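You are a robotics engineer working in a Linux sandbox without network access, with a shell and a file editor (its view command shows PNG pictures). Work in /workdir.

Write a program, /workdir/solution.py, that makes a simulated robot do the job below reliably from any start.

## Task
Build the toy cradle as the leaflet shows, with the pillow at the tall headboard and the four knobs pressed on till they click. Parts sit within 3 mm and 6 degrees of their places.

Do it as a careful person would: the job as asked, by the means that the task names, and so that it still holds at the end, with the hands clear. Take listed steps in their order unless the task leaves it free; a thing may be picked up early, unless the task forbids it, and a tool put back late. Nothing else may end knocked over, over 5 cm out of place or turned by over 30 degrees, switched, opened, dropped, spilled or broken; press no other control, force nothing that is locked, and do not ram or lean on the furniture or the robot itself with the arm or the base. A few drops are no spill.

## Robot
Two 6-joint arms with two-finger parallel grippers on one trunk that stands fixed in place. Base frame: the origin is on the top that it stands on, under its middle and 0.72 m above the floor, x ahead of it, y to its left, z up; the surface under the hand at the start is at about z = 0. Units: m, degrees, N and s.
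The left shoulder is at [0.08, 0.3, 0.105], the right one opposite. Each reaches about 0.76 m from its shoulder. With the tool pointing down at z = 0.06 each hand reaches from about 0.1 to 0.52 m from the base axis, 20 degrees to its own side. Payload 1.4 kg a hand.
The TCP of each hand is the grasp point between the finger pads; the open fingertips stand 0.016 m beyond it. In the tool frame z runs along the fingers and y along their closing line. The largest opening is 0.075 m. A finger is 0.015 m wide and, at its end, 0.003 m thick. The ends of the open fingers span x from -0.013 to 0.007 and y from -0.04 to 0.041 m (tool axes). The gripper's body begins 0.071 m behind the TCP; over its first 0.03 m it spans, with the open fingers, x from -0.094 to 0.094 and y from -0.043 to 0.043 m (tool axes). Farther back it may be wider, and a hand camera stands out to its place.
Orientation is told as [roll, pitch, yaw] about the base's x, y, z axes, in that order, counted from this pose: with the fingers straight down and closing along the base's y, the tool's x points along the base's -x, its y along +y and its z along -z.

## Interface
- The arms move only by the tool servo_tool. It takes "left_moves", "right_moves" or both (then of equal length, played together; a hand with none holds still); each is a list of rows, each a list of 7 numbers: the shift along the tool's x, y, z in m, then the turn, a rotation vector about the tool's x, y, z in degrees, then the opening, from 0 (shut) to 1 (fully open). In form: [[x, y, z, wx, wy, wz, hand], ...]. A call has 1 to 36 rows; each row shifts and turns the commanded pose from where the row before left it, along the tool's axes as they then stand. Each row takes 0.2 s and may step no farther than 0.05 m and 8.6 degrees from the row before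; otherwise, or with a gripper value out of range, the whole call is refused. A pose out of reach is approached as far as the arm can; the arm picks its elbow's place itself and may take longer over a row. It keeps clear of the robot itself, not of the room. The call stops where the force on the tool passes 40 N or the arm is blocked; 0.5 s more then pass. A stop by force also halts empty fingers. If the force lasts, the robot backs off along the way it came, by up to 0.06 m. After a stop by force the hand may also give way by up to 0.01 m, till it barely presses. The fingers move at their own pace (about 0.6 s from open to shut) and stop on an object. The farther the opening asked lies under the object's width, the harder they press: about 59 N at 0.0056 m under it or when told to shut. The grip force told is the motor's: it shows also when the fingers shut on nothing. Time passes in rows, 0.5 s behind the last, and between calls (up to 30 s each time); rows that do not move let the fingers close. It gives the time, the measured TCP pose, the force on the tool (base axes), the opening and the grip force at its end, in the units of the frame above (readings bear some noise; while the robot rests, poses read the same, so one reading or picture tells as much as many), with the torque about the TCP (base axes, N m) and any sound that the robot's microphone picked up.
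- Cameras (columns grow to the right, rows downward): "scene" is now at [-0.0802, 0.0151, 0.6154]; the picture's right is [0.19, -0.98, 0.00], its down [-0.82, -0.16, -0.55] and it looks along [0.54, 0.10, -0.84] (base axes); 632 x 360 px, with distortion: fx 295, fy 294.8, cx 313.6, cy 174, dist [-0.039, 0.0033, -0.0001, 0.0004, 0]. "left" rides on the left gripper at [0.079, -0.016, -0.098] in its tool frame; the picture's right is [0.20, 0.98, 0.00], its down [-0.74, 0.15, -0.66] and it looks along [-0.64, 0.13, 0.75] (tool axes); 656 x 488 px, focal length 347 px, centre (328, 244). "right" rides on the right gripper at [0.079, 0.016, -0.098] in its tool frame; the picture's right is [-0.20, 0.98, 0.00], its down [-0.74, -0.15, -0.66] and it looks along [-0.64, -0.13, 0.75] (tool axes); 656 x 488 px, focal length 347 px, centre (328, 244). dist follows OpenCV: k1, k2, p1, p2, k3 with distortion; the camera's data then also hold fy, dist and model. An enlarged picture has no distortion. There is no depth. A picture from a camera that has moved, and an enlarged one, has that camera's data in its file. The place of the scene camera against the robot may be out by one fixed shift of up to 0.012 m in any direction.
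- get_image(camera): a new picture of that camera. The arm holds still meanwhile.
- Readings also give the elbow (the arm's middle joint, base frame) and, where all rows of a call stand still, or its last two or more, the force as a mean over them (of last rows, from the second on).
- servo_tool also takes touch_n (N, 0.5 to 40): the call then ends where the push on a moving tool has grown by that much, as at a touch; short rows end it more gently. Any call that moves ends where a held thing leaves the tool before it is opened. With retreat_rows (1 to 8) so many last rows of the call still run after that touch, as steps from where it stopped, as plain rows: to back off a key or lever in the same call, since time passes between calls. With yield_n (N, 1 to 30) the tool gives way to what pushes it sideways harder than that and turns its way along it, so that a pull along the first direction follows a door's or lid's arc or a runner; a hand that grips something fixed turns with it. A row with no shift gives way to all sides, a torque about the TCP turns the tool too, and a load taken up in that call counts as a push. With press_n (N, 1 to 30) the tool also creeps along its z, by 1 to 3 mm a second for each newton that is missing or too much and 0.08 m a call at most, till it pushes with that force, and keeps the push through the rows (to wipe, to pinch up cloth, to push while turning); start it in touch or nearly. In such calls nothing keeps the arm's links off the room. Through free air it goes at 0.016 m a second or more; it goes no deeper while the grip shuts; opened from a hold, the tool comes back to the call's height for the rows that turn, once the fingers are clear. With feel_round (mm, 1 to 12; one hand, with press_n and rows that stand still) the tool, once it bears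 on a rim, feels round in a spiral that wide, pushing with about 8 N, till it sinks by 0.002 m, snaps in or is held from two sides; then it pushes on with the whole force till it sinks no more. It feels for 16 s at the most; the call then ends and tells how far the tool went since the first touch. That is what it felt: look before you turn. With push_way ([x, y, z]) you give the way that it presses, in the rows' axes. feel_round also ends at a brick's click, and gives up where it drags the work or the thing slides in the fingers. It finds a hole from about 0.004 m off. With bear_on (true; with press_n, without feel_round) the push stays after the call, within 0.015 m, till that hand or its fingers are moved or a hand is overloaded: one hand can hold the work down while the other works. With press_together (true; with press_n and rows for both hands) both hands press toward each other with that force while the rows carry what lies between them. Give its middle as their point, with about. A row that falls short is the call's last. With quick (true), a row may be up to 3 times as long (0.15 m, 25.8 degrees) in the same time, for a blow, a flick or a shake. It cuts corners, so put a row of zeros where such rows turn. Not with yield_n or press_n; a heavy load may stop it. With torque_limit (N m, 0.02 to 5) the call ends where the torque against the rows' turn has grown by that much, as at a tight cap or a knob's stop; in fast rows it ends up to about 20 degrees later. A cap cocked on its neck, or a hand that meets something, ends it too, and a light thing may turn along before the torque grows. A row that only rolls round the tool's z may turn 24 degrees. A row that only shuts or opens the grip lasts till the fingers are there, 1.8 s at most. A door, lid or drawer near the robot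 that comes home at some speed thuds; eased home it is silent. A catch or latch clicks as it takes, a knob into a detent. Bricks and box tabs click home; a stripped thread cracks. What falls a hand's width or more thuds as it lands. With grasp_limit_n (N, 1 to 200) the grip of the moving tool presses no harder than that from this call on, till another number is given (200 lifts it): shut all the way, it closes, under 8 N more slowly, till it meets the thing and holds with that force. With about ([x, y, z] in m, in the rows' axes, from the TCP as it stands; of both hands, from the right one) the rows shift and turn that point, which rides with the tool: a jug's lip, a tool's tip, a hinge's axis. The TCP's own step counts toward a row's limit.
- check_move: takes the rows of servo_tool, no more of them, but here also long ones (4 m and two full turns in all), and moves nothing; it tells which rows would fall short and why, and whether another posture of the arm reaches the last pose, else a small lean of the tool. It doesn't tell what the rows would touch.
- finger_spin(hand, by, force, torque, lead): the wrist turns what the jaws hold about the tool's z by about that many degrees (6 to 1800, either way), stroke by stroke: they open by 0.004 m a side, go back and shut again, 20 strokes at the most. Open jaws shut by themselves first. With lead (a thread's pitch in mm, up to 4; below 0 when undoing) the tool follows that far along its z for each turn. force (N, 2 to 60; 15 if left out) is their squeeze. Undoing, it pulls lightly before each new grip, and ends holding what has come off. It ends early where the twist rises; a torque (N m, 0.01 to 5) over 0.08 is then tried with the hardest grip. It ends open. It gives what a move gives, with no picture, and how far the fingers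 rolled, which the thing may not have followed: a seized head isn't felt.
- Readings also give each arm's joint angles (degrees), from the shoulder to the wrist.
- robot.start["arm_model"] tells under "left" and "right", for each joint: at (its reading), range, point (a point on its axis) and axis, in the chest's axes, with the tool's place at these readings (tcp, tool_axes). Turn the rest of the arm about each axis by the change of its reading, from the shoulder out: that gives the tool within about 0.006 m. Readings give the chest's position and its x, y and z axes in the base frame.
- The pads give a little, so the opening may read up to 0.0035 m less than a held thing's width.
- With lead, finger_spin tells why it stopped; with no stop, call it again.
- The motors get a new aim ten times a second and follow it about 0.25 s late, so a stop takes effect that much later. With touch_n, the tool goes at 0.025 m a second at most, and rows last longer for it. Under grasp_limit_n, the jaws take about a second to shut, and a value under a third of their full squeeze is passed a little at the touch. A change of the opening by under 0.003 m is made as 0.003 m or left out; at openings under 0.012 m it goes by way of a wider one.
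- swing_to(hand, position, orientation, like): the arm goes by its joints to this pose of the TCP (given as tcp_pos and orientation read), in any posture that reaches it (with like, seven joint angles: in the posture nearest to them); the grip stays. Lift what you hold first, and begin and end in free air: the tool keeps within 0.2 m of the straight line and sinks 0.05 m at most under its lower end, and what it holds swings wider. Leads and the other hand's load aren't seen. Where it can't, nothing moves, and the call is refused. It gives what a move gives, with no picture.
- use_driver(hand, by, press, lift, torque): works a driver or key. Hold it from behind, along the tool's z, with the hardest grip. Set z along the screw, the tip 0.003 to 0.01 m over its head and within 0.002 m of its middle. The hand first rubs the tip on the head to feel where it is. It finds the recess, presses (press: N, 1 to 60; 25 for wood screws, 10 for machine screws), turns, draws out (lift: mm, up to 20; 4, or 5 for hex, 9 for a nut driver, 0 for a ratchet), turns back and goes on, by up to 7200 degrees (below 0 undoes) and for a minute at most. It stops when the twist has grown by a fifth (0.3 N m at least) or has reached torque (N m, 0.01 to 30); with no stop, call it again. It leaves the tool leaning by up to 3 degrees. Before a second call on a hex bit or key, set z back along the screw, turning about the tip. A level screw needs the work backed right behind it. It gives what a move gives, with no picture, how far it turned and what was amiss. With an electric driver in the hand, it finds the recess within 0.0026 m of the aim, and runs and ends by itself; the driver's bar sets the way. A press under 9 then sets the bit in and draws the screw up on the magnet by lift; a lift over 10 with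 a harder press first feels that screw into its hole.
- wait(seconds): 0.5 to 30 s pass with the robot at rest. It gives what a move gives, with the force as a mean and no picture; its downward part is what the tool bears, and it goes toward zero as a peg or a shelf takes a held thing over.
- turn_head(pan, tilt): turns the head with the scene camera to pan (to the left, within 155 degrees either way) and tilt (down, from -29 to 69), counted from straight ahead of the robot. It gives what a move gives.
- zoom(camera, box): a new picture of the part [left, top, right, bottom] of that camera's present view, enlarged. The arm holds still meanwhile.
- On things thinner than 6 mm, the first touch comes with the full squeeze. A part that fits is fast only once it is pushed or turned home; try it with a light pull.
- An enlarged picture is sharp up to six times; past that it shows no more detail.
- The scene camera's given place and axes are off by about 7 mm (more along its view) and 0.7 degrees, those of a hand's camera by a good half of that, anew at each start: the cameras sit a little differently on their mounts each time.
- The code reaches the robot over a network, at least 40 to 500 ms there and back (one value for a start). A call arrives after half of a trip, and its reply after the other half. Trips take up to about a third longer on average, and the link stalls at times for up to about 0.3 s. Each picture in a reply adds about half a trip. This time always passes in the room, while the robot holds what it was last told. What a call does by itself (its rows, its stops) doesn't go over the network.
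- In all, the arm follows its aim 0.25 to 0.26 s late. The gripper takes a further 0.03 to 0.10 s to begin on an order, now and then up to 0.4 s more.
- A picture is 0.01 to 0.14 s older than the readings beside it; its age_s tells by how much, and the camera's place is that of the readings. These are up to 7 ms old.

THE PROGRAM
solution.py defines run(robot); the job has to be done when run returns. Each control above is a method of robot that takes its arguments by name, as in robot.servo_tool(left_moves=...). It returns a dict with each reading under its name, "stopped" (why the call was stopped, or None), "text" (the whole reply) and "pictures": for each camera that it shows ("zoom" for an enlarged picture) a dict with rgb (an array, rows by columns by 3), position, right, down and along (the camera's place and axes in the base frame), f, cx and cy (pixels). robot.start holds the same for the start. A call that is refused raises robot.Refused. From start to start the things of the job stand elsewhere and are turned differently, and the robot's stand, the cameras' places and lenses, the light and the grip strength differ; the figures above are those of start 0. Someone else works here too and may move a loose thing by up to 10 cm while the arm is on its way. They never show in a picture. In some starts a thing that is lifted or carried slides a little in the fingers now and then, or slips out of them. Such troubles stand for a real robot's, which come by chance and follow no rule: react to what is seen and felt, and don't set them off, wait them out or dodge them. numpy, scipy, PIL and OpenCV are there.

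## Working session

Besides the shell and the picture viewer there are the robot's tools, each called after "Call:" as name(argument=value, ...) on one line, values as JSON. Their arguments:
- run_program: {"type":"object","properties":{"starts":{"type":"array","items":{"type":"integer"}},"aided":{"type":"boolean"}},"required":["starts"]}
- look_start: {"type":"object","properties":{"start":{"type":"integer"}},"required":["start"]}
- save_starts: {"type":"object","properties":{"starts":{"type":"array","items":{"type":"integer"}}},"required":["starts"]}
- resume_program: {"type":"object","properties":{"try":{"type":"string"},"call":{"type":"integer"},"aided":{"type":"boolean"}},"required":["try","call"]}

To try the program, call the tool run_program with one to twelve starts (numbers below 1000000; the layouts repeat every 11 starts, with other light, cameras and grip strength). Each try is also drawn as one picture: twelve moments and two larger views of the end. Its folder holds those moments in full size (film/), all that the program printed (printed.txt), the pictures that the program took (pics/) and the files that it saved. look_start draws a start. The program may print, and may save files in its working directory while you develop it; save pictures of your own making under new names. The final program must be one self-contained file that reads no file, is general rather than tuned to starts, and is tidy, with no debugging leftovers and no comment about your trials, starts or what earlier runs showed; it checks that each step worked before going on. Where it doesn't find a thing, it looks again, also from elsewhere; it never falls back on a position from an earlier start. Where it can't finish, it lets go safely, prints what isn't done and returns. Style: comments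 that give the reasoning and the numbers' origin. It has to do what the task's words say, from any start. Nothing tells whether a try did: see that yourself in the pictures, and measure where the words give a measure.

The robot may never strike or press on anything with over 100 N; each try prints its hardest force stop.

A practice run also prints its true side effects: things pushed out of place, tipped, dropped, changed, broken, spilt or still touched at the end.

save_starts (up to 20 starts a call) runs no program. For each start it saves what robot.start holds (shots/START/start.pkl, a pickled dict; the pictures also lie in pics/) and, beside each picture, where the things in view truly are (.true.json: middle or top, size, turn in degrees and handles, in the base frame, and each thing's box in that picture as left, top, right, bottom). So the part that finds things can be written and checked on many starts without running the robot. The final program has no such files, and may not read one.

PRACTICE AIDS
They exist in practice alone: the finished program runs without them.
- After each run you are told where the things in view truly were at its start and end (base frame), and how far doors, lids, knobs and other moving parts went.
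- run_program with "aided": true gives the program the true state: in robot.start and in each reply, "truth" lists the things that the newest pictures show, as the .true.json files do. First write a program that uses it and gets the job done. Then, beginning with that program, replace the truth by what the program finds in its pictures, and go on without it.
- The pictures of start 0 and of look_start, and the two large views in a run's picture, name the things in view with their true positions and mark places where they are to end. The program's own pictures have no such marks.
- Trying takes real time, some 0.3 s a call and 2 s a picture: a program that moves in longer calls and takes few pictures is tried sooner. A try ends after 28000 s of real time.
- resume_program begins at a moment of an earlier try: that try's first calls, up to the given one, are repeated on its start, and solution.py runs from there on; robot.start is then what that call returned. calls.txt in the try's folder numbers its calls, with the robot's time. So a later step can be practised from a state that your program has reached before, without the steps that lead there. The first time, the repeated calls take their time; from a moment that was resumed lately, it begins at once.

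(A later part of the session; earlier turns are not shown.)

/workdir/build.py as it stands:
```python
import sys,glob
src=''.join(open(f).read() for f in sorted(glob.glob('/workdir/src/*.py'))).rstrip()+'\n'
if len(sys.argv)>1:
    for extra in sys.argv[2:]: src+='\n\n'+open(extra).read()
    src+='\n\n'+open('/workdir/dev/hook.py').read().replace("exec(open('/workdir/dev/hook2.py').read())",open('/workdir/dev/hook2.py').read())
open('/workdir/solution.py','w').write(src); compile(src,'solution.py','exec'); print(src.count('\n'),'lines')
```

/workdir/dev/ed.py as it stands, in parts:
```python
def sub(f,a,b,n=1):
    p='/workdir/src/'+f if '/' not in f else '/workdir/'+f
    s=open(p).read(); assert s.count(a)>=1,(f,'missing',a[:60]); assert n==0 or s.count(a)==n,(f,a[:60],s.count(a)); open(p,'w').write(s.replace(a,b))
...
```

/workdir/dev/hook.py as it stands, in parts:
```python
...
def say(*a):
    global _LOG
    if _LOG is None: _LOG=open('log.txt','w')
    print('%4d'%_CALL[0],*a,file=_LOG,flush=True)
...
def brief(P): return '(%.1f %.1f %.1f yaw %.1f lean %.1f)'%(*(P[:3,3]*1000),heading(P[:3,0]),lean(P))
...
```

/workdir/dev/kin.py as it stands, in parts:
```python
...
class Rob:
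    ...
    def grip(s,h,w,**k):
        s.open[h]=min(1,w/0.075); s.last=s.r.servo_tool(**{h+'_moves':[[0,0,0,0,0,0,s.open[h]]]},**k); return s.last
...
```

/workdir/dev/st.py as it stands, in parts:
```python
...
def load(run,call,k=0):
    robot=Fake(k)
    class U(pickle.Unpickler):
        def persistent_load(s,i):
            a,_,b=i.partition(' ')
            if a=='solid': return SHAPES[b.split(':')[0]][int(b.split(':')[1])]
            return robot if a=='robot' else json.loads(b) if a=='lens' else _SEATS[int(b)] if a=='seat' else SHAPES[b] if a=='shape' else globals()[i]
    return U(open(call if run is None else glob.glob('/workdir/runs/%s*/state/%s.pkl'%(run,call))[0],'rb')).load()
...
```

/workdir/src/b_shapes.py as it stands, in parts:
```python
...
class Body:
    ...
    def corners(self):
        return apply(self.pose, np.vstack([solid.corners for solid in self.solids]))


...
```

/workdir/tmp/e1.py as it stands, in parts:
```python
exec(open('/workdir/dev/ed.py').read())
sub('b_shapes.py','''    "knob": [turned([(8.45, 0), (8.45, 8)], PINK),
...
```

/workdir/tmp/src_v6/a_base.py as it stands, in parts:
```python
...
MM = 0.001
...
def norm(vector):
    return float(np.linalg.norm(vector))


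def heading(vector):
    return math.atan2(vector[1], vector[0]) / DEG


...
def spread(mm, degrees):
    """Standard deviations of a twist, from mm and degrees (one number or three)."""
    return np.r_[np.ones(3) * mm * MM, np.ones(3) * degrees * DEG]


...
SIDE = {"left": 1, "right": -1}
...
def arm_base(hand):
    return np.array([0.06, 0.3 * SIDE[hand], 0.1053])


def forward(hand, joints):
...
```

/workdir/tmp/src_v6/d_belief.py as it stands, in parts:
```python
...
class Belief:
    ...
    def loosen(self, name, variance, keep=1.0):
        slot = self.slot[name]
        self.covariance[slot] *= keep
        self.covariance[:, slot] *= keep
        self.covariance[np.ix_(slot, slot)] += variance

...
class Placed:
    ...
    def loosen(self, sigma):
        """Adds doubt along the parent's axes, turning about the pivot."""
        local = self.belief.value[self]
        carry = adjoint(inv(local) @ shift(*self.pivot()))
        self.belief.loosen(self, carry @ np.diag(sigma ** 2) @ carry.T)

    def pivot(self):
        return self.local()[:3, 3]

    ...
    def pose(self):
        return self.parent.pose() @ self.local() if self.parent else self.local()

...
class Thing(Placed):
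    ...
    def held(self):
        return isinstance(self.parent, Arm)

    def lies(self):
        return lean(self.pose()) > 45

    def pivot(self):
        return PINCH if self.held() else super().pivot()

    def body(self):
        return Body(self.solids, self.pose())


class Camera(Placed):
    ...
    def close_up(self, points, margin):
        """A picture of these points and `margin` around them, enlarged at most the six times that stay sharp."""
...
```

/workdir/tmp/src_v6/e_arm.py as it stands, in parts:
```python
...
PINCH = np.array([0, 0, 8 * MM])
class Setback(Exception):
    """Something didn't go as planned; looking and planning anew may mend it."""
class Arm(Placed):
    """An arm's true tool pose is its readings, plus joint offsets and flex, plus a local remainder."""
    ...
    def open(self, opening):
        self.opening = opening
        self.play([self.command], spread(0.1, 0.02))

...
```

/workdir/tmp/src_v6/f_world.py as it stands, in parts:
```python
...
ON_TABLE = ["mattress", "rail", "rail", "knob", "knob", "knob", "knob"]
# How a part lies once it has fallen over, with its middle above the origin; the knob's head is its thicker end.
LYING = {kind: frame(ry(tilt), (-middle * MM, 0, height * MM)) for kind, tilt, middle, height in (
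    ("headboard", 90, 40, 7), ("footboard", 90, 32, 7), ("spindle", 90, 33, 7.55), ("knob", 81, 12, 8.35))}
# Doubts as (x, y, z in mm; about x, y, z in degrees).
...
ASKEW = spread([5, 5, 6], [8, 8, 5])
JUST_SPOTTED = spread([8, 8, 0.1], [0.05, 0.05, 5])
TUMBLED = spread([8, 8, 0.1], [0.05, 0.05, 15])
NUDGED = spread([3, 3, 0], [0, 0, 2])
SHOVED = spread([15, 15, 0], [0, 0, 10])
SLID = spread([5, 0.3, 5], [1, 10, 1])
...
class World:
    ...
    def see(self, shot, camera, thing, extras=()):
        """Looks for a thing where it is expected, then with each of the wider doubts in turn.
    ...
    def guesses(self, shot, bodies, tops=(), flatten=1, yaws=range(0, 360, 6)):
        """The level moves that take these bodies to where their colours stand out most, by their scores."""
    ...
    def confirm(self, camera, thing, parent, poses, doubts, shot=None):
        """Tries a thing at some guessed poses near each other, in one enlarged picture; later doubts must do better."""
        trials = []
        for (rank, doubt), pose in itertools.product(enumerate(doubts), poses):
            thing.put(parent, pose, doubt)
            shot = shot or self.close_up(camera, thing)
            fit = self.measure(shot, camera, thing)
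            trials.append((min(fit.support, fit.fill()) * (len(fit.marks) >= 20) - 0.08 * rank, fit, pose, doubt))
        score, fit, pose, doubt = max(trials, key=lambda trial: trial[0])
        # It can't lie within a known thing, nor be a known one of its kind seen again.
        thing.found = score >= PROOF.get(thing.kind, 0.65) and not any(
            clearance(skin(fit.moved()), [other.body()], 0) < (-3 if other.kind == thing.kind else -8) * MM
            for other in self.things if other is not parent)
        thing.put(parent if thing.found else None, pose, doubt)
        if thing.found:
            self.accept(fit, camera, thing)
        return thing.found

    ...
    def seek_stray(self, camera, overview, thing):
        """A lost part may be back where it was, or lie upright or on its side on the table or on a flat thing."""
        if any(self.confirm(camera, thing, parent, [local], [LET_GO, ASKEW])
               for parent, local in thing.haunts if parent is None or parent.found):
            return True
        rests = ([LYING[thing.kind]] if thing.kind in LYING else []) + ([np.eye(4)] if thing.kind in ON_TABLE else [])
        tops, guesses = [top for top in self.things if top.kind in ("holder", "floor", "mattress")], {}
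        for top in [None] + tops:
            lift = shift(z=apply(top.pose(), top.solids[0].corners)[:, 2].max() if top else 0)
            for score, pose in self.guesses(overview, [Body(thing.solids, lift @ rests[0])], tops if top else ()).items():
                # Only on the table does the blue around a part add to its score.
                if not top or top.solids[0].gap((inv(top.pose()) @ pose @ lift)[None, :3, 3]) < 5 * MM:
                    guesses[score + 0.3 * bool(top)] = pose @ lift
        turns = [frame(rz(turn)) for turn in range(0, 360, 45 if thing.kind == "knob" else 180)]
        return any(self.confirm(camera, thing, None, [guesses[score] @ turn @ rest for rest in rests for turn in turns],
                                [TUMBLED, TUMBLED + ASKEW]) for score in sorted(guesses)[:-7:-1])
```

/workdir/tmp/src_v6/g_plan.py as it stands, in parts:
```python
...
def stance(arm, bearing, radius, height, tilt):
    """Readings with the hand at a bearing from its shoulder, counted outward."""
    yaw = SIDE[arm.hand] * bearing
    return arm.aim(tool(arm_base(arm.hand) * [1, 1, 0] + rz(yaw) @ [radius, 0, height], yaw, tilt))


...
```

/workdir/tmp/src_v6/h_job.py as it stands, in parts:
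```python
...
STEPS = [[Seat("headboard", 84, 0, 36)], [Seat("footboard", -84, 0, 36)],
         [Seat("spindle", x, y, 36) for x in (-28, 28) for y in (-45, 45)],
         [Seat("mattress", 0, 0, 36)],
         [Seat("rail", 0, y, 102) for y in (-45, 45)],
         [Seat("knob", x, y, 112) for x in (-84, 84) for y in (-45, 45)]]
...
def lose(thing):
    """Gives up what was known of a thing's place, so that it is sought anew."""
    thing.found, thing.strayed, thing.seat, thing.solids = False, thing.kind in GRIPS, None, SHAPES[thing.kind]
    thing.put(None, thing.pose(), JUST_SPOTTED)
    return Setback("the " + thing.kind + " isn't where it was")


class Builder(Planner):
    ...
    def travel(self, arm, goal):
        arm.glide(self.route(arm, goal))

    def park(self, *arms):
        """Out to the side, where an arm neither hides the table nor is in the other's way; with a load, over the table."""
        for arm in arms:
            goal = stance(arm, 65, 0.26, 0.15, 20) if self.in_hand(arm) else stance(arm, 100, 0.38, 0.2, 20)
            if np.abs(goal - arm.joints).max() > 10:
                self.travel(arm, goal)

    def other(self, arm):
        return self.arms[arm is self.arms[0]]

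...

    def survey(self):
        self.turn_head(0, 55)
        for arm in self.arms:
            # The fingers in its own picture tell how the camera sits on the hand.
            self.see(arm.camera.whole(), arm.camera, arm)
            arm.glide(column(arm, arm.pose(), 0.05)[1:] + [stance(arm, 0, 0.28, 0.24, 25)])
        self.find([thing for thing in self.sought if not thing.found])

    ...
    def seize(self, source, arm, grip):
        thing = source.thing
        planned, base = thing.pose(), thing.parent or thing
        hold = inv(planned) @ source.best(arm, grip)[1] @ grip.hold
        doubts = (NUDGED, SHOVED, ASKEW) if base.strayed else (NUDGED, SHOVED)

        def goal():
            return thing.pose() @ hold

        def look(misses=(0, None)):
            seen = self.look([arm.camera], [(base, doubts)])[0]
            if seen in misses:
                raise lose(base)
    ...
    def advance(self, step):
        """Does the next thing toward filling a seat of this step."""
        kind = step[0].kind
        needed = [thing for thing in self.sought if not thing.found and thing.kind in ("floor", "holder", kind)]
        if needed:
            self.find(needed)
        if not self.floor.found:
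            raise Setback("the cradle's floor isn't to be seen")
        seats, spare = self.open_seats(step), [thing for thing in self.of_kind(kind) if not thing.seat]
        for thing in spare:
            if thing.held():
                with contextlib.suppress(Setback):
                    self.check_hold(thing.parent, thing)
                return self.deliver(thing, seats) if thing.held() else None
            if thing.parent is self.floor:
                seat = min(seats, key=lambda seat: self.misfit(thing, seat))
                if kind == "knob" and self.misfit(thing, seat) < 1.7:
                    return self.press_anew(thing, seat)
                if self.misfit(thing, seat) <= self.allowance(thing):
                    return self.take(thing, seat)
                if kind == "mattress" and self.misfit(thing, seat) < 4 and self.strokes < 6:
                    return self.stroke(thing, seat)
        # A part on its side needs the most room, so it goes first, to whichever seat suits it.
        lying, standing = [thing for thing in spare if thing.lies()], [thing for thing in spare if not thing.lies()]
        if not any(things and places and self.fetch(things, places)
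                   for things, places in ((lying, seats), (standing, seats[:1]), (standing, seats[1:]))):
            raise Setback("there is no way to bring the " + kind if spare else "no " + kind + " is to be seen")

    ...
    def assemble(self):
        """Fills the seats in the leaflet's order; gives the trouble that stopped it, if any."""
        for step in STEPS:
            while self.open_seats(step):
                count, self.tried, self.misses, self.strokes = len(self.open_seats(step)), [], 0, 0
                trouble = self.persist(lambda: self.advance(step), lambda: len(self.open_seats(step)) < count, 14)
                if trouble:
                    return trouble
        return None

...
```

```bash
cd /workdir && cat > tmp/e2.py <<'E'
exec(open('/workdir/dev/ed.py').read())
sub('f_world.py','("knob", 81, 12, 8.35)','("knob", 87, 12, 9.4)')
sub('f_world.py',"# How a part lies once it has fallen over, with its middle above the origin; the knob's head is its thicker end.",
"# How a part lies once it has fallen over, with its middle above the origin. A knob rests at 81 to 95 degrees.")
sub('f_world.py',"        score, fit, pose, doubt = max(trials, key=lambda trial: trial[0])\n",
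"        # A turned part has the same outline leaning toward the camera as away; the likelier lean decides.\n        score, fit, pose, doubt = max(trials, key=lambda trial: trial[0] - 0.02 * trial[1].surprise)\n")
sub('h_job.py',"if base.strayed else (NUDGED, SHOVED)","if base.strayed or base.lies() else (NUDGED, SHOVED)")
sub('h_job.py',"< count, 14)","< count, 20)")
E
python3 tmp/e2.py; echo "030_start26 695" > dev/resume.txt; python3 build.py dev; ls runs/030_start23/state runs/030_start24/state runs/030_start26/state | tr '\n' ' '
```

```text
2126 lines
runs/030_start23/state: 1054.pkl 142.pkl 18.pkl 188.pkl 233.pkl 282.pkl 327.pkl 366.pkl 411.pkl 463.pkl 518.pkl 574.pkl 623.pkl 670.pkl 712.pkl 744.pkl 775.pkl 782.pkl 798.pkl 814.pkl 830.pkl 845.pkl 88.pkl 937.pkl 995.pkl  runs/030_start24/state: 109.pkl 161.pkl 18.pkl 205.pkl 251.pkl 300.pkl 350.pkl 377.pkl 407.pkl 434.pkl 458.pkl 483.pkl 511.pkl 561.pkl 612.pkl 66.pkl 668.pkl 731.pkl 804.pkl  runs/030_start26/state: 131.pkl 177.pkl 18.pkl 237.pkl 282.pkl 329.pkl 377.pkl 435.pkl 448.pkl 510.pkl 561.pkl 624.pkl 678.pkl 69.pkl 695.pkl 749.pkl 789.pkl 813.pkl 837.pkl 868.pkl 873.pkl 880.pkl 883.pkl 886.pkl 889.pkl 892.pkl 895.pkl 
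```

Call:
resume_program(try="030_start26", call=695, aided=true)

```text
start 26: the program ran to its end; ended at 1837 s after 65 calls; force stops 0; side effects: none; picture: runs/034_start26/film.png
truly, at the start (base frame, m): cradle floor middle [0.361, 0.079, 0.018], turned 6.0 degrees; headboard middle [0.365, 0.357, 0.054], turned -111.0 degrees; footboard middle [0.348, 0.311, 0.053], turned -111.0 degrees; spindle middle [0.302, 0.275, 0.048], turned -111.0 degrees; spindle middle [0.358, 0.253, 0.048], turned -111.0 degrees; spindle middle [0.285, 0.232, 0.048], turned -111.0 degrees; spindle middle [0.341, 0.21, 0.048], turned -111.0 degrees; cradle mattress middle [0.507, -0.267, 0.013], turned -6.0 degrees; cradle rail middle [0.188, 0.197, 0.005], turned 86.0 degrees; cradle rail middle [0.2, -0.13, 0.005], turned -31.0 degrees; cradle knob middle [0.338, -0.135, 0.012], turned -52.0 degrees; cradle knob middle [0.319, -0.177, 0.012], turned 21.0 degrees; cradle knob middle [0.386, -0.255, 0.012], turned 111.0 degrees; cradle knob middle [0.242, -0.3, 0.012], turned 84.0 degrees; peg holder middle [0.34, 0.291, 0.008], turned -111.0 degrees; soother middle [0.388, 0.49, 0.015], turned -90.0 degrees
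truly, at the end (base frame, m): cradle floor middle [0.361, 0.079, 0.018], turned 6.0 degrees; headboard middle [0.278, 0.07, 0.074], turned -174.0 degrees; footboard middle [0.445, 0.088, 0.073], turned -174.0 degrees; spindle middle [0.384, 0.126, 0.068], turned -128.0 degrees; spindle middle [0.328, 0.121, 0.068], turned -144.0 degrees; spindle middle [0.339, 0.031, 0.068], turned -129.0 degrees; spindle middle [0.394, 0.037, 0.068], turned -144.0 degrees; cradle mattress middle [0.363, 0.079, 0.049], turned 6.0 degrees; cradle rail middle [0.366, 0.034, 0.107], turned 6.0 degrees; cradle rail middle [0.357, 0.123, 0.107], turned 6.0 degrees; cradle knob middle [0.44, 0.133, 0.124], turned -14.0 degrees; cradle knob middle [0.45, 0.043, 0.124], turned 42.0 degrees; cradle knob middle [0.273, 0.115, 0.124], turned 164.0 degrees; cradle knob middle [0.23, -0.314, 0.01], turned 162.0 degrees; right doll leg middle [0.22, 0.555, 0.016], turned -90.0 degrees; left doll leg middle [0.296, 0.555, 0.016], turned -90.0 degrees
Not done: knob not fitted; there is no way to bring the knob
```

```bash
cd /workdir && cut -c1-150 runs/034_start26/log.txt | grep -v "settle err\|sees \(leaflet\|holder\|floor\)" | awk 'NR>4' | grep -v "sup 0.[0-6]" | head -70
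```

```text
 698       #6 scene sees knob n=67 sup 0.75 fill 1.00 sur 3.1 [  0.23  -6.11   4.44 -43.76  -0.     2.29]
 698       #7 scene sees knob n=67 sup 0.72 fill 1.00 sur 0.3 [ 0.12  0.98  2.34  0.93  0.   -0.05]
 698       #8 scene sees knob n=67 sup 0.73 fill 1.00 sur 3.3 [ 0.31  7.48  5.84 45.62  0.   -2.39]
 698       #22 scene sees knob n=57 sup 0.96 fill 1.00 sur 3.1 [  2.75  -4.04   3.81 -26.45 -21.61   2.66]
 698       #23 scene sees knob n=68 sup 0.99 fill 1.00 sur 2.0 [ 2.9   2.89  4.02 -9.4  14.88 -0.25]
 698       #24 scene sees knob n=70 sup 0.97 fill 1.00 sur 2.8 [ 2.4   7.31  7.95 34.77 15.64 -0.24]
 698       #27 scene sees knob n=55 sup 0.73 fill 1.00 sur 3.8 [ -9.08  -7.89  -3.98 -26.34  13.37  -4.79]
 698       #28 scene sees knob n=45 sup 0.71 fill 0.99 sur 3.6 [-11.23   0.65  -3.94  -8.47  26.68   2.96]
 698       #30 scene sees knob n=47 sup 0.72 fill 1.00 sur 3.8 [ 0.81 11.93 -4.04 27.83  9.25 -3.92]
 698       #31 scene sees knob n=50 sup 0.72 fill 1.00 sur 3.9 [  9.01   7.78  -3.55  26.49 -14.63   0.82]
 698 seek knob True (238.4 -303.6 6.7 yaw 67.1 lean 101.9)
 699 stopover inf
 699 !! advance Setback there is no way to bring the knob 
 702 stopover inf
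 702 !! advance Setback there is no way to bring the knob 
 705 stopover inf
 705 !! advance Setback there is no way to bring the knob 
 708 stopover inf
 708 !! advance Setback there is no way to bring the knob 
 711 stopover inf
 711 !! advance Setback there is no way to bring the knob 
 714 stopover inf
 714 !! advance Setback there is no way to bring the knob 
 717 stopover inf
 717 !! advance Setback there is no way to bring the knob 
 720 stopover inf
 720 !! advance Setback there is no way to bring the knob 
 723 stopover inf
 723 !! advance Setback there is no way to bring the knob 
 726 stopover inf
 726 !! advance Setback there is no way to bring the knob 
 730 stopover inf
 730 !! advance Setback there is no way to bring the knob 
 733 stopover inf
 733 !! advance Setback there is no way to bring the knob 
 736 stopover inf
 736 !! advance Setback there is no way to bring the knob 
 739 stopover inf
 739 !! advance Setback there is no way to bring the knob 
 742 stopover inf
 742 !! advance Setback there is no way to bring the knob 
 745 stopover inf
 745 !! advance Setback there is no way to bring the knob 
 748 stopover inf
 748 !! advance Setback there is no way to bring the knob 
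 751 stopover inf
 751 !! advance Setback there is no way to bring the knob 
 754 stopover inf
 754 !! advance Setback there is no way to bring the knob 
 757 stopover inf
 757 !! advance Setback there is no way to bring the knob 
 759 AUDIT
 760       #36 scene sees headboard n=98 sup 0.94 fill 0.93 sur 0.7 [ 0.21  0.34  0.05  0.25 -0.41 -0.1 ]
 760   misfit 0.12 headboard [ -0.2   -0.31   0.05   0.63   0.38 179.9 ]
 760       #37 scene sees footboard n=24 sup 0.96 fill 0.92 sur 0.6 [-0.03  0.44  0.    0.05 -0.11 -0.09]
 760   misfit 0.14 footboard [  0.03  -0.41   0.     0.18   0.07 179.9 ]
 760       #38 scene sees spindle n=15 sup 0.87 fill 0.93 sur 0.6 [-0.22  0.36 -0.1  -0.06  0.12  0.  ]
 760       see -> None spindle
 760   misfit 0.00 spindle [   0.    0.    0.   -0.   -0. -180.]
 760       #39 scene sees spindle n=14 sup 0.71 fill 0.94 sur 0.3 [ 0.06  0.13  0.07 -0.17  0.08 -0.01]
 760       see -> None spindle
 760   misfit 0.00 spindle [   0.    0.    0.   -0.   -0. -180.]
 760       see -> None spindle
 760   misfit 0.00 spindle [   0.    0.    0.   -0.   -0. -180.]
 760       see -> None spindle
 760   misfit 0.00 spindle [   0.    0.    0.   -0.   -0. -180.]
 760       #42 scene sees mattress n=91 sup 0.96 fill 0.98 sur 0.8 [-0.13  0.11 -0.15  0.17 -0.72 -0.05]
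 760   misfit 0.50 mattress [-1.49  0.01 -0.25  0.18 -1.18  0.3 ]
 760       #43 scene sees rail n=72 sup 0.94 fill 0.99 sur 1.0 [-0.25 -0.3   0.16 -0.88 -0.08  0.08]
 760   misfit 0.15 rail [-0.23 -0.28  0.15 -0.88 -0.08  0.08]
```

```bash
cd /workdir && cat > tmp/e3.py <<'E'
exec(open('/workdir/dev/ed.py').read())
sub('d_belief.py','''        return PINCH if self.held() else super().pivot()
''','''        """A held part turns in the pinch, and a fallen one rocks about its middle."""
        if self.held():
            return PINCH
        return self.body().corners().mean(0) if self.parent is None and self.lies() else super().pivot()
''')
sub('f_world.py','TUMBLED = spread([8, 8, 0.1], [0.05, 0.05, 15])\n','TUMBLED = spread([8, 8, 0.1], [0.05, 0.05, 15])\nROCKED = spread([0.5, 0.5, 0.5], [8, 8, 5])\n')
sub('f_world.py','''        return any(self.confirm(camera, thing, None, [guesses[score] @ turn @ rest for rest in rests for turn in turns],
                                [TUMBLED, TUMBLED + ASKEW]) for score in sorted(guesses)[:-7:-1])''','''        doubts = [TUMBLED + ROCKED * (thing.kind == "knob"), TUMBLED + ASKEW]
        return any(self.confirm(camera, thing, None, [guesses[score] @ turn @ rest for rest in rests for turn in turns], doubts)
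                   for score in sorted(guesses)[:-7:-1])''')
sub('h_job.py','(NUDGED, SHOVED, ASKEW) if base.strayed','(NUDGED, SHOVED, ROCKED, ASKEW) if base.strayed')
sub('h_job.py','''    def survey(self):''','''    def inspect(self, thing):
        """Measures a thing afresh from the head and from the nearer hand, as one view tells its distance poorly."""
        arm = min(self.arms, key=lambda arm: norm(thing.pose()[:3, 3] - arm_base(arm.hand)))
        way = (thing.pose()[:3, 3] - arm_base(arm.hand))[:2]
        self.park(self.other(arm))
        self.travel(arm, stance(arm, SIDE[arm.hand] * heading(way), np.clip(norm(way) - 0.05, 0.2, 0.4), 0.2, 0))
        thing.loosen(ASKEW)
        if not any([self.see(self.close_up(camera, thing), camera, thing, (SHOVED,)) for camera in (arm.camera, self.scene)]):
            lose(thing)

    def survey(self):''')
sub('h_job.py','''            raise Setback("there is no way to bring''','''            for thing in spare:
                if thing.strayed:
                    self.inspect(thing)
            raise Setback("there is no way to bring''')
E
python3 tmp/e3.py; python3 build.py dev
```

```text
2144 lines
```

Call:
resume_program(try="030_start26", call=695, aided=true)

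```text
start 26: the program ran to its end; ended at 1965 s after 84 calls; force stops 0; side effects: none; picture: runs/035_start26/film.png
truly, at the start (base frame, m): cradle floor middle [0.361, 0.079, 0.018], turned 6.0 degrees; headboard middle [0.365, 0.357, 0.054], turned -111.0 degrees; footboard middle [0.348, 0.311, 0.053], turned -111.0 degrees; spindle middle [0.302, 0.275, 0.048], turned -111.0 degrees; spindle middle [0.358, 0.253, 0.048], turned -111.0 degrees; spindle middle [0.285, 0.232, 0.048], turned -111.0 degrees; spindle middle [0.341, 0.21, 0.048], turned -111.0 degrees; cradle mattress middle [0.507, -0.267, 0.013], turned -6.0 degrees; cradle rail middle [0.188, 0.197, 0.005], turned 86.0 degrees; cradle rail middle [0.2, -0.13, 0.005], turned -31.0 degrees; cradle knob middle [0.338, -0.135, 0.012], turned -52.0 degrees; cradle knob middle [0.319, -0.177, 0.012], turned 21.0 degrees; cradle knob middle [0.386, -0.255, 0.012], turned 111.0 degrees; cradle knob middle [0.242, -0.3, 0.012], turned 84.0 degrees; peg holder middle [0.34, 0.291, 0.008], turned -111.0 degrees; soother middle [0.388, 0.49, 0.015], turned -90.0 degrees
truly, at the end (base frame, m): cradle floor middle [0.361, 0.079, 0.018], turned 6.0 degrees; headboard middle [0.278, 0.07, 0.074], turned -174.0 degrees; footboard middle [0.445, 0.088, 0.073], turned -174.0 degrees; spindle middle [0.385, 0.127, 0.068], turned -128.0 degrees; spindle middle [0.329, 0.121, 0.068], turned -144.0 degrees; spindle middle [0.339, 0.031, 0.068], turned -129.0 degrees; spindle middle [0.394, 0.037, 0.068], turned -144.0 degrees; cradle mattress middle [0.363, 0.079, 0.049], turned 6.0 degrees; cradle rail middle [0.366, 0.034, 0.107], turned 6.0 degrees; cradle rail middle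 [0.357, 0.123, 0.107], turned 6.0 degrees; cradle knob middle [0.44, 0.133, 0.124], turned -14.0 degrees; cradle knob middle [0.45, 0.043, 0.124], turned 42.0 degrees; cradle knob middle [0.273, 0.115, 0.124], turned 164.0 degrees; cradle knob middle [0.283, 0.025, 0.124], turned -69.0 degrees; right doll leg middle [0.22, 0.555, 0.016], turned -90.0 degrees; left doll leg middle [0.296, 0.555, 0.016], turned -90.0 degrees
The cradle is built.
```

```bash
cd /workdir && ./sm 035; grep "seek knob\|PICK" runs/035_start26/log.txt; echo "030_start26 873" > dev/resume.txt
```

```text
== 035_start26 k worst misfit 0.00 snaps 1 ['779 END clock 1965.1 cpu 24']
    742 !! check_seat Setback the knob doesn't sit right  < FIT knob [ 84.
 698 seek knob True (235.8 -300.9 12.0 yaw 54.1 lean 101.7)
 699 PICK knob right cost 8.1 tilt 70 at [ 2.82  0.   13.97] (235.8 -300.9 12.0 yaw 54.1 lean 101.7)
 744 PICK knob left cost 0.0 tilt 20 at [0.  0.  9.5] (280.3 29.9 113.6 yaw 52.1 lean 0.4)
```

Call:
resume_program(try="030_start26", call=873, aided=true)

```text
start 26: the program ran to its end; ended at 7615 s after 2221 calls; force stops 0; side effects: cradle knob3 on the floor; picture: runs/036_start26/film.png
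truly, at the start (base frame, m): cradle floor middle [0.361, 0.079, 0.018], turned 6.0 degrees; headboard middle [0.365, 0.357, 0.054], turned -111.0 degrees; footboard middle [0.348, 0.311, 0.053], turned -111.0 degrees; spindle middle [0.302, 0.275, 0.048], turned -111.0 degrees; spindle middle [0.358, 0.253, 0.048], turned -111.0 degrees; spindle middle [0.285, 0.232, 0.048], turned -111.0 degrees; spindle middle [0.341, 0.21, 0.048], turned -111.0 degrees; cradle mattress middle [0.507, -0.267, 0.013], turned -6.0 degrees; cradle rail middle [0.188, 0.197, 0.005], turned 86.0 degrees; cradle rail middle [0.2, -0.13, 0.005], turned -31.0 degrees; cradle knob middle [0.338, -0.135, 0.012], turned -52.0 degrees; cradle knob middle [0.319, -0.177, 0.012], turned 21.0 degrees; cradle knob middle [0.386, -0.255, 0.012], turned 111.0 degrees; cradle knob middle [0.242, -0.3, 0.012], turned 84.0 degrees; peg holder middle [0.34, 0.291, 0.008], turned -111.0 degrees; soother middle [0.388, 0.49, 0.015], turned -90.0 degrees
truly, at the end (base frame, m): cradle floor middle [0.361, 0.079, 0.018], turned 6.0 degrees; headboard middle [0.278, 0.07, 0.074], turned -174.0 degrees; footboard middle [0.445, 0.088, 0.073], turned -174.0 degrees; spindle middle [0.384, 0.126, 0.068], turned -128.0 degrees; spindle middle [0.328, 0.121, 0.068], turned -144.0 degrees; spindle middle [0.339, 0.031, 0.068], turned -129.0 degrees; spindle middle [0.394, 0.037, 0.068], turned -144.0 degrees; cradle mattress middle [0.363, 0.079, 0.049], turned 6.0 degrees; cradle rail middle [0.366, 0.034, 0.107], turned 6.0 degrees; cradle rail middle [0.357, 0.123, 0.107], turned 6.0 degrees; cradle knob middle [0.44, 0.133, 0.124], turned -14.0 degrees; cradle knob middle [0.45, 0.043, 0.124], turned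 42.0 degrees; cradle knob middle [0.273, 0.115, 0.124], turned 164.0 degrees; right doll leg middle [0.22, 0.555, 0.016], turned -90.0 degrees
Not done: knob not fitted; there is no way to bring the knob
```

```bash
cd /workdir && ./sm 036; grep "seek knob\|PICK\|stopover" runs/036_start26/log.txt | head -20
```

```text
== 036_start26  worst misfit 0.00 snaps 0 ['3094 END clock 7615.0 cpu 3952']
    874 >> servo_tool None ['right hand out of reach, approached as far as the arm can: row 1 (row 1: joint 4 at its end (1 is at the shoulder); short by 0.028 m and 4.0 deg < 
    882 seek knob False (276.3 -262.9 9.4 yaw -36.0 lean 87.0) < 
    891 seek knob False (600.5 510.5 9.4 yaw 135.0 lean 87.0) < 
    899 seek knob False (259.3 655.6 9.4 yaw -141.0 lean 87.0) < 
    900 >> servo_tool None ['right hand out of reach, approached as far as the arm can: row 2 (row 2: joint 6 at its end (1 is at the shoulder); short by 0.009 m and 3.0 deg < 
    909 seek knob False (445.0 744.0 0.0 yaw 180.0 lean 0.0) < 
    917 seek knob False (214.0 657.0 0.0 yaw 168.0 lean 0.0) < 
    919 >> servo_tool None ['right hand out of reach, approached as far as the arm can: row 2 (row 2: joint 6 at its end (1 is at the shoulder); short by 0.034 m and 4.0 deg < 
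    927 seek knob False (460.0 -105.0 0.0 yaw -39.0 lean 0.0) < 
    935 seek knob False (292.7 527.4 9.4 yaw -108.0 lean 87.0) < 
    936 >> servo_tool None ['right hand out of reach, approached as far as the arm can: row 1 (row 1: joint 6 at its end (1 is at the shoulder); short by 0.007 m and 4.0 deg < 
    945 seek knob False (556.0 -303.0 0.0 yaw 150.0 lean 0.0) < 
    953 seek knob False (445.0 759.0 9.4 yaw -90.0 lean 87.0) < 
 882 seek knob False (276.3 -262.9 9.4 yaw -36.0 lean 87.0)
 891 seek knob False (600.5 510.5 9.4 yaw 135.0 lean 87.0)
 899 seek knob False (259.3 655.6 9.4 yaw -141.0 lean 87.0)
 909 seek knob False (445.0 744.0 0.0 yaw 180.0 lean 0.0)
 917 seek knob False (214.0 657.0 0.0 yaw 168.0 lean 0.0)
 927 seek knob False (460.0 -105.0 0.0 yaw -39.0 lean 0.0)
 935 seek knob False (292.7 527.4 9.4 yaw -108.0 lean 87.0)
 945 seek knob False (556.0 -303.0 0.0 yaw 150.0 lean 0.0)
 953 seek knob False (445.0 759.0 9.4 yaw -90.0 lean 87.0)
 964 seek knob False (452.7 242.9 9.4 yaw -84.0 lean 87.0)
 972 seek knob False (255.9 646.7 9.4 yaw 174.0 lean 87.0)
 982 seek knob False (463.3 -22.6 9.4 yaw 141.0 lean 87.0)
 990 seek knob False (643.5 347.7 9.4 yaw -78.0 lean 87.0)
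1002 seek knob False (463.3 229.4 9.4 yaw 141.0 lean 87.0)
1011 seek knob False (-0.9 558.1 9.4 yaw 81.0 lean 87.0)
1013 seek knob False (84.0 45.0 112.0 yaw 0.0 lean 0.0)
1023 seek knob False (461.3 -110.9 9.4 yaw 96.0 lean 87.0)
1031 seek knob False (403.3 558.5 9.4 yaw 12.0 lean 87.0)
1041 seek knob False (469.3 -109.6 9.4 yaw 141.0 lean 87.0)
1043 seek knob False (84.0 45.0 112.0 yaw 0.0 lean 0.0)
```

```bash
cd /workdir && cut -c1-260 runs/036_start26/log.txt | head -12; echo; grep -n "^ 86[0-9]\|^ 87[0-9]\|^ 88[0-3]" runs/030_start26/log.txt | grep -v "sees" | cut -c1-220; sed -n '865,880p' runs/030_start26/calls.txt | cut -c1-200; head -5 runs/036_start26/calls.txt | cut -c1-200
```

```text
 874    >> servo_tool None ['right hand out of reach, approached as far as the arm can: row 1 (row 1: joint 4 at its end (1 is at the shoulder); short by 0.028 m and 4.0 degrees)']
 875       #1 scene sees floor n=139 sup 0.81 fill 0.95 sur 0.2 [ 0.01  0.   -0.   -0.    0.    0.  ]
 875       #2 scene sees holder n=57 sup 1.00 fill 0.96 sur 0.1 [ 0.02  0.01  0.   -0.    0.   -0.03]
 876       #3 scene sees knob n=55 sup 0.18 fill 0.00 sur 1.5 [-0.    0.06  0.18 -2.26 -0.1  -0.  ]
 876       #4 scene sees knob n=60 sup 0.22 fill 0.00 sur 2.8 [-9.27 -0.91 10.91 -6.19 -5.   -0.26]
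 876 guess [('0.55', '(379.0 498.0 0.0 yaw 66.0 lean 0.0)'), ('0.40', '(412.0 564.0 0.0 yaw 84.0 lean 0.0)'), ('0.36', '(289.0 528.0 0.0 yaw -18.0 lean 0.0)'), ('0.35', '(205.0 525.0 0.0 yaw 78.0 lean 0.0)'), ('0.32', '(346.0 474.0 0.0 yaw -66.0 lean 0.0)'), (
 876 guess [('0.70', '(352.0 468.0 0.0 yaw -114.0 lean 0.0)'), ('0.43', '(268.0 498.0 0.0 yaw -18.0 lean 0.0)'), ('0.38', '(322.0 447.0 0.0 yaw -66.0 lean 0.0)'), ('0.36', '(232.0 207.0 0.0 yaw 132.0 lean 0.0)'), ('0.36', '(319.0 495.0 0.0 yaw -66.0 lean 0.0)'
 876 guess [('0.66', '(367.0 486.0 0.0 yaw 60.0 lean 0.0)'), ('0.39', '(280.0 513.0 0.0 yaw -12.0 lean 0.0)'), ('0.38', '(337.0 462.0 0.0 yaw -66.0 lean 0.0)'), ('0.35', '(199.0 510.0 0.0 yaw 84.0 lean 0.0)'), ('0.35', '(634.0 507.0 0.0 yaw -78.0 lean 0.0)'), 
 876 guess [('0.73', '(340.0 456.0 0.0 yaw -126.0 lean 0.0)'), ('0.43', '(259.0 483.0 0.0 yaw -18.0 lean 0.0)'), ('0.40', '(364.0 516.0 0.0 yaw 114.0 lean 0.0)'), ('0.37', '(262.0 504.0 0.0 yaw -132.0 lean 0.0)'), ('0.37', '(223.0 204.0 0.0 yaw 126.0 lean 0.0)
 877       #5 scene sees knob n=61 sup 0.20 fill 0.45 sur 1.6 [-1.21  0.55  1.53 24.12  7.07 -4.42]
 877       #6 scene sees knob n=62 sup 0.18 fill 0.48 sur 3.6 [-4.63  6.44  1.45 39.59 21.47 -1.64]
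 877       #7 scene sees knob n=61 sup 0.13 fill 0.47 sur 2.6 [-2.41  1.3   2.24 36.91 13.88 -4.83]

1098: 860    >> servo_tool None ['stops so far: 4']
1099: 860   sink h 1.6 off [-1.85 -0.12  0.4   0.01 -0.21 -0.04] F [ 0.1 -0.1  0.8]
1100: 860     press [ 0.73  0.94 -6.  ] pinch [277.64  26.65 129.74] F [ 0.1 -0.1  0.8]
1101: 861    >> servo_tool None ['stops so far: 4']
1102: 861     press [ 1.15  1.37 -8.  ] pinch [276.76  26.02 128.22] F [-0.3  0.6  4.7]
1103: 862    >> servo_tool None ['stops so far: 4']
1104: 862     press [  1.73   1.73 -10.  ] pinch [275.94  26.4  127.71] F [ 1.1 -0.9  5.8]
1105: 863    >> servo_tool None ['stops so far: 4']
1106: 863     press [  2.39   2.12 -12.  ] pinch [275.56  26.29 126.9 ] F [ 0.6 -0.5  6.6]
1107: 864    >> servo_tool None ['stops so far: 4']
1108: 864     press [  2.82   2.82 -14.  ] pinch [276.75  24.68 125.57] F [-0.6 -0.4  9.1]
1109: 865    >> servo_tool stopped in row 2 (right hand): the arm was blocked; the commanded pose is now the measured one ['stops so far: 5', 'stopped in row 2 (right hand): the arm was blocked; the commanded pose is now
1110: 865 !! fit_in Setback stopped in row 2 (right hand): the arm was blocked; the commanded pose is now the measured one 
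1111: 866    >> servo_tool None ['stops so far: 5']
1112: 867    >> servo_tool None ['stops so far: 5']
1113: 868    >> servo_tool None ['stops so far: 5']
1116: 870       see -> None knob
1117: 871    >> servo_tool stopped in row 8 (right hand): the held thing left the tool; the commanded pose is now the measured one ['heard: thud', 'stops so far: 5', 'stopped in row 8 (right hand): the held thing left th
1118: 871 !! put_aside Setback stopped in row 8 (right hand): the held thing left the tool; the commanded pose is now the measured one 
1119: 872    >> servo_tool None ['stops so far: 5']
1120: 873    >> servo_tool None ['stops so far: 5']
1121: 874    >> servo_tool None ['stops so far: 5']
1126: 876 guess [('1.08', '(1.0 -147.0 0.0 yaw 120.0 lean 0.0)'), ('0.54', '(379.0 498.0 0.0 yaw 48.0 lean 0.0)'), ('0.41', '(409.0 567.0 0.0 yaw 102.0 lean 0.0)'), ('0.35', '(289.0 528.0 0.0 yaw -150.0 lean 0.0)'), ('0.
1127: 876 guess [('0.98', '(-2.0 -138.0 0.0 yaw 90.0 lean 0.0)'), ('0.69', '(352.0 468.0 0.0 yaw 180.0 lean 0.0)'), ('0.42', '(265.0 498.0 0.0 yaw -102.0 lean 0.0)'), ('0.37', '(319.0 480.0 0.0 yaw 78.0 lean 0.0)'), ('0.
1128: 876 guess [('1.05', '(1.0 -144.0 0.0 yaw -90.0 lean 0.0)'), ('0.66', '(367.0 486.0 0.0 yaw -174.0 lean 0.0)'), ('0.38', '(277.0 516.0 0.0 yaw 102.0 lean 0.0)'), ('0.37', '(637.0 507.0 0.0 yaw -78.0 lean 0.0)'), ('0
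1129: 876 guess [('0.94', '(-2.0 -132.0 0.0 yaw 90.0 lean 0.0)'), ('0.73', '(340.0 456.0 0.0 yaw -126.0 lean 0.0)'), ('0.43', '(256.0 483.0 0.0 yaw -102.0 lean 0.0)'), ('0.40', '(364.0 516.0 0.0 yaw 102.0 lean 0.0)'), ('
1162: 877 seek knob True (-0.8 -137.5 8.4 yaw -78.2 lean 83.4)
1163: 878 stopover inf
1164: 878 !! advance Setback there is no way to bring the knob 
1165: 879    >> servo_tool None ['stops so far: 5']
1166: 880    >> servo_tool None ['stops so far: 5']
1167: 881 stopover inf
1168: 881 !! advance Setback there is no way to bring the knob 
1169: 882    >> servo_tool None ['stops so far: 5']
1170: 883    >> servo_tool None ['stops so far: 5']
865 2090.2 s servo_tool
866 2091.3 s servo_tool
867 2092.4 s servo_tool
868 2096.3 s servo_tool
869 2096.5 s get_image
870 2096.8 s zoom
871 2099.5 s servo_tool
872 2100.6 s servo_tool
873 2101.7 s servo_tool
874 2107.4 s servo_tool
875 2107.6 s zoom
876 2108.0 s zoom
877 2112.5 s zoom
878 2114.9 s zoom
879 2116.6 s servo_tool
880 2117.7 s servo_tool
1 1.3 s turn_head
2 1.5 s get_image
3 1.8 s get_image
4 4.8 s servo_tool
5 5.0 s get_image
```

View /workdir/runs/036_start26/film.png

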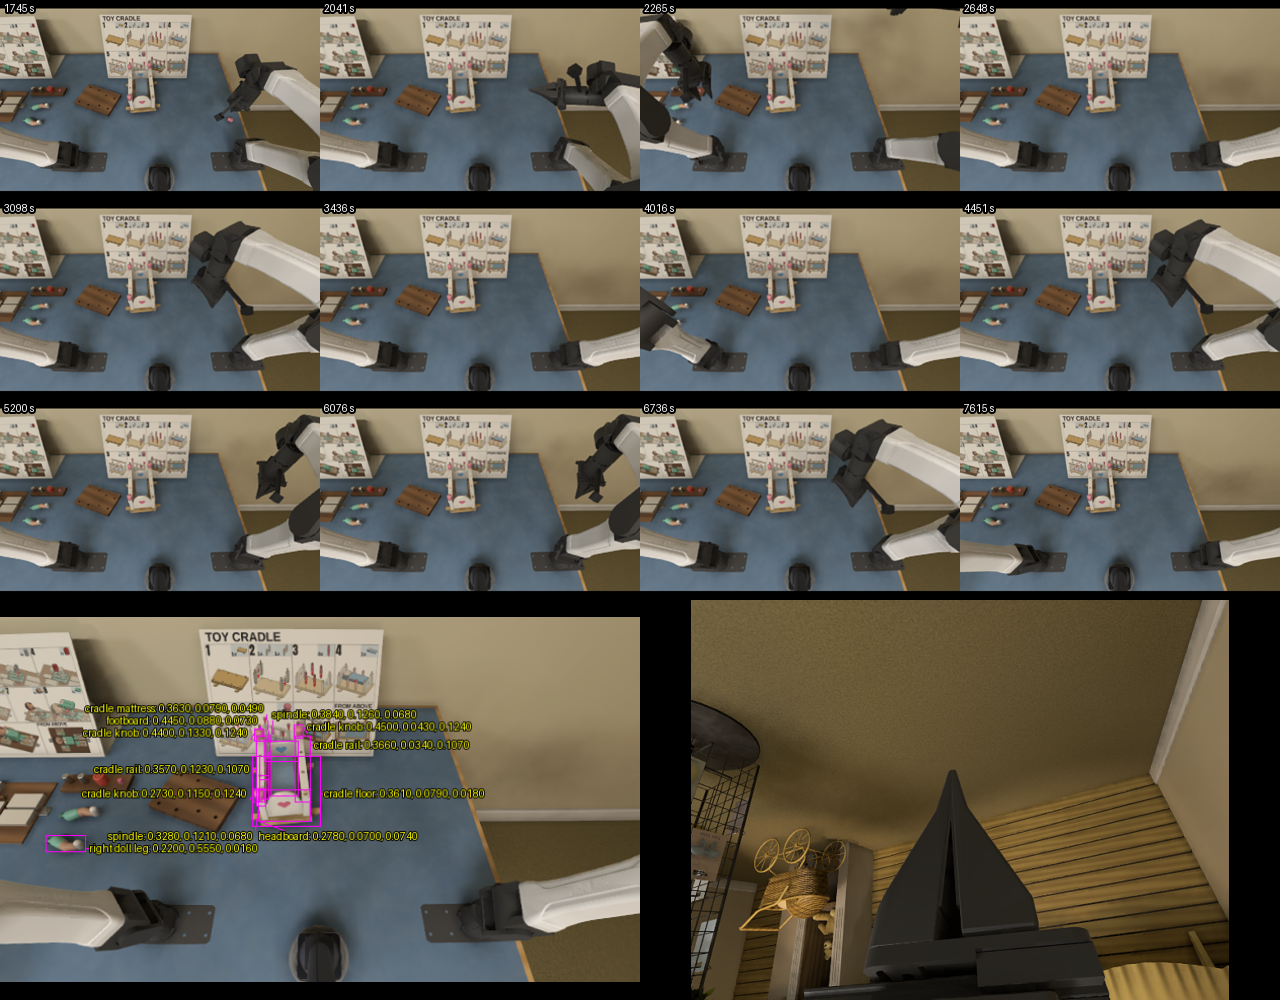

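```bash
cd /workdir; for r in runs/0{26,28,30}_start*; do grep -H -B12 "left the tool;" $r/log.txt | grep "FIT\|PICK\|grasp w\|stopped in row" | grep -v '!!' | cut -c1-150; done; echo; for r in runs/0{26,28,30}_start*; do echo $r $(grep -c "has slid" $r/log.txt) $(grep -c "has moved" $r/log.txt) $(grep -c "isn't where" $r/log.txt); done
```

```text
runs/028_start21/log.txt- 372 PICK rail left cost 0.9 tilt 10 at [0.  0.  3.5] (208.8 -62.4 -0.0 yaw 166.0 lean 0.0)
runs/028_start21/log.txt- 389   grasp w 15.1 off [ 0.53  0.    1.42  0.    0.03 -0.  ]
runs/028_start21/log.txt: 390    >> servo_tool stopped in row 9 (left hand): the held thing left the tool; the commanded pose is now the measured one 
runs/030_start23/log.txt: 780    >> servo_tool stopped in row 9 (right hand): the held thing left the tool; the commanded pose is now the measured one
runs/030_start26/log.txt- 691   grasp w 18.2 off [-0.4   0.   -0.62  0.    0.02  0.  ]
runs/030_start26/log.txt: 692    >> servo_tool stopped in row 17 (right hand): the held thing left the tool; the commanded pose is now the measured on
runs/030_start26/log.txt- 865    >> servo_tool stopped in row 2 (right hand): the arm was blocked; the commanded pose is now the measured one ['stops 
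runs/030_start26/log.txt: 871    >> servo_tool stopped in row 8 (right hand): the held thing left the tool; the commanded pose is now the measured one

runs/026_start14 0 0 0
runs/026_start15 0 0 0
runs/026_start16 1 0 0
runs/026_start20 1 0 0
runs/028_start17 1 0 1
runs/028_start18 0 0 0
runs/028_start19 0 0 0
runs/028_start21 1 2 1
runs/028_start31 0 0 0
runs/030_start22 0 0 0
runs/030_start23 0 0 4
runs/030_start24 0 0 0
runs/030_start25 0 0 0
runs/030_start26 0 0 1
runs/030_start27 1 0 0
```

```bash
cd /workdir && cat > dev/inject.py <<'E'
# dev only: lets parts drop on purpose, to practise the recovery
import os as _o, json as _j
_CFG=_j.load(open('/workdir/dev/inject.json')); _K=_o.getcwd().split('start')[-1]
_DROPS=[list(d) for d in _CFG.get(_K,[])]   # [kind, nth pick of that kind, mm travelled since the grasp]
_PICKS={}; _ARMED=[None]
if _CFG.get('until'): del STEPS[_CFG['until']:]
_grasp0=Builder.grasp
def _grasp(w,arm,thing,grip,hold):
    _grasp0(w,arm,thing,grip,hold); _PICKS[thing.kind]=_PICKS.get(thing.kind,0)+1; _ARMED[0]=None
    for d in _DROPS:
        if d[:2]==[thing.kind,_PICKS[thing.kind]]: _ARMED[0]=[arm,d[2]*MM,thing]
Builder.grasp=_grasp
_play0=Arm.play
def _play(a,commands,*p,**k):
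    if _ARMED[0] and _ARMED[0][0] is a and _ARMED[0][2].held():
        fine=[c for s,e in zip([a.command]+commands,commands) for c in np.linspace(s,e,2+int(np.abs(e-s).max()/3))[1:]]
        at=forward(a.hand,a.command)[:3,3]
        for i,c in enumerate(fine):
            to=forward(a.hand,c)[:3,3]; _ARMED[0][1]-=norm(to-at); at=to
            if _ARMED[0][1]<0:
                thing=_ARMED[0][2]; _ARMED[0]=None
                _play0(a,fine[:i+1],*p,**k); say('NOTE drop',thing.kind,brief(thing.pose()))
                a.opening=min(0.075,thing.grip.width+8*MM); _play0(a,[a.command]*2); a.opening=0.0; _play0(a,[a.command]*4)
                raise Setback('the held thing left the tool')
        return _play0(a,commands,*p,**k)
    return _play0(a,commands,*p,**k)
Arm.play=_play
E
cat > dev/inject.json <<'E'
{"until":3,"40":[["headboard",1,50],["spindle",1,60]],"41":[["footboard",1,70],["spindle",2,40]],"42":[["headboard",1,250],["spindle",1,250]],"43":[["footboard",1,30],["spindle",3,90]]}
E
rm dev/resume.txt; python3 build.py dev dev/inject.py
```

```text
2173 lines
```

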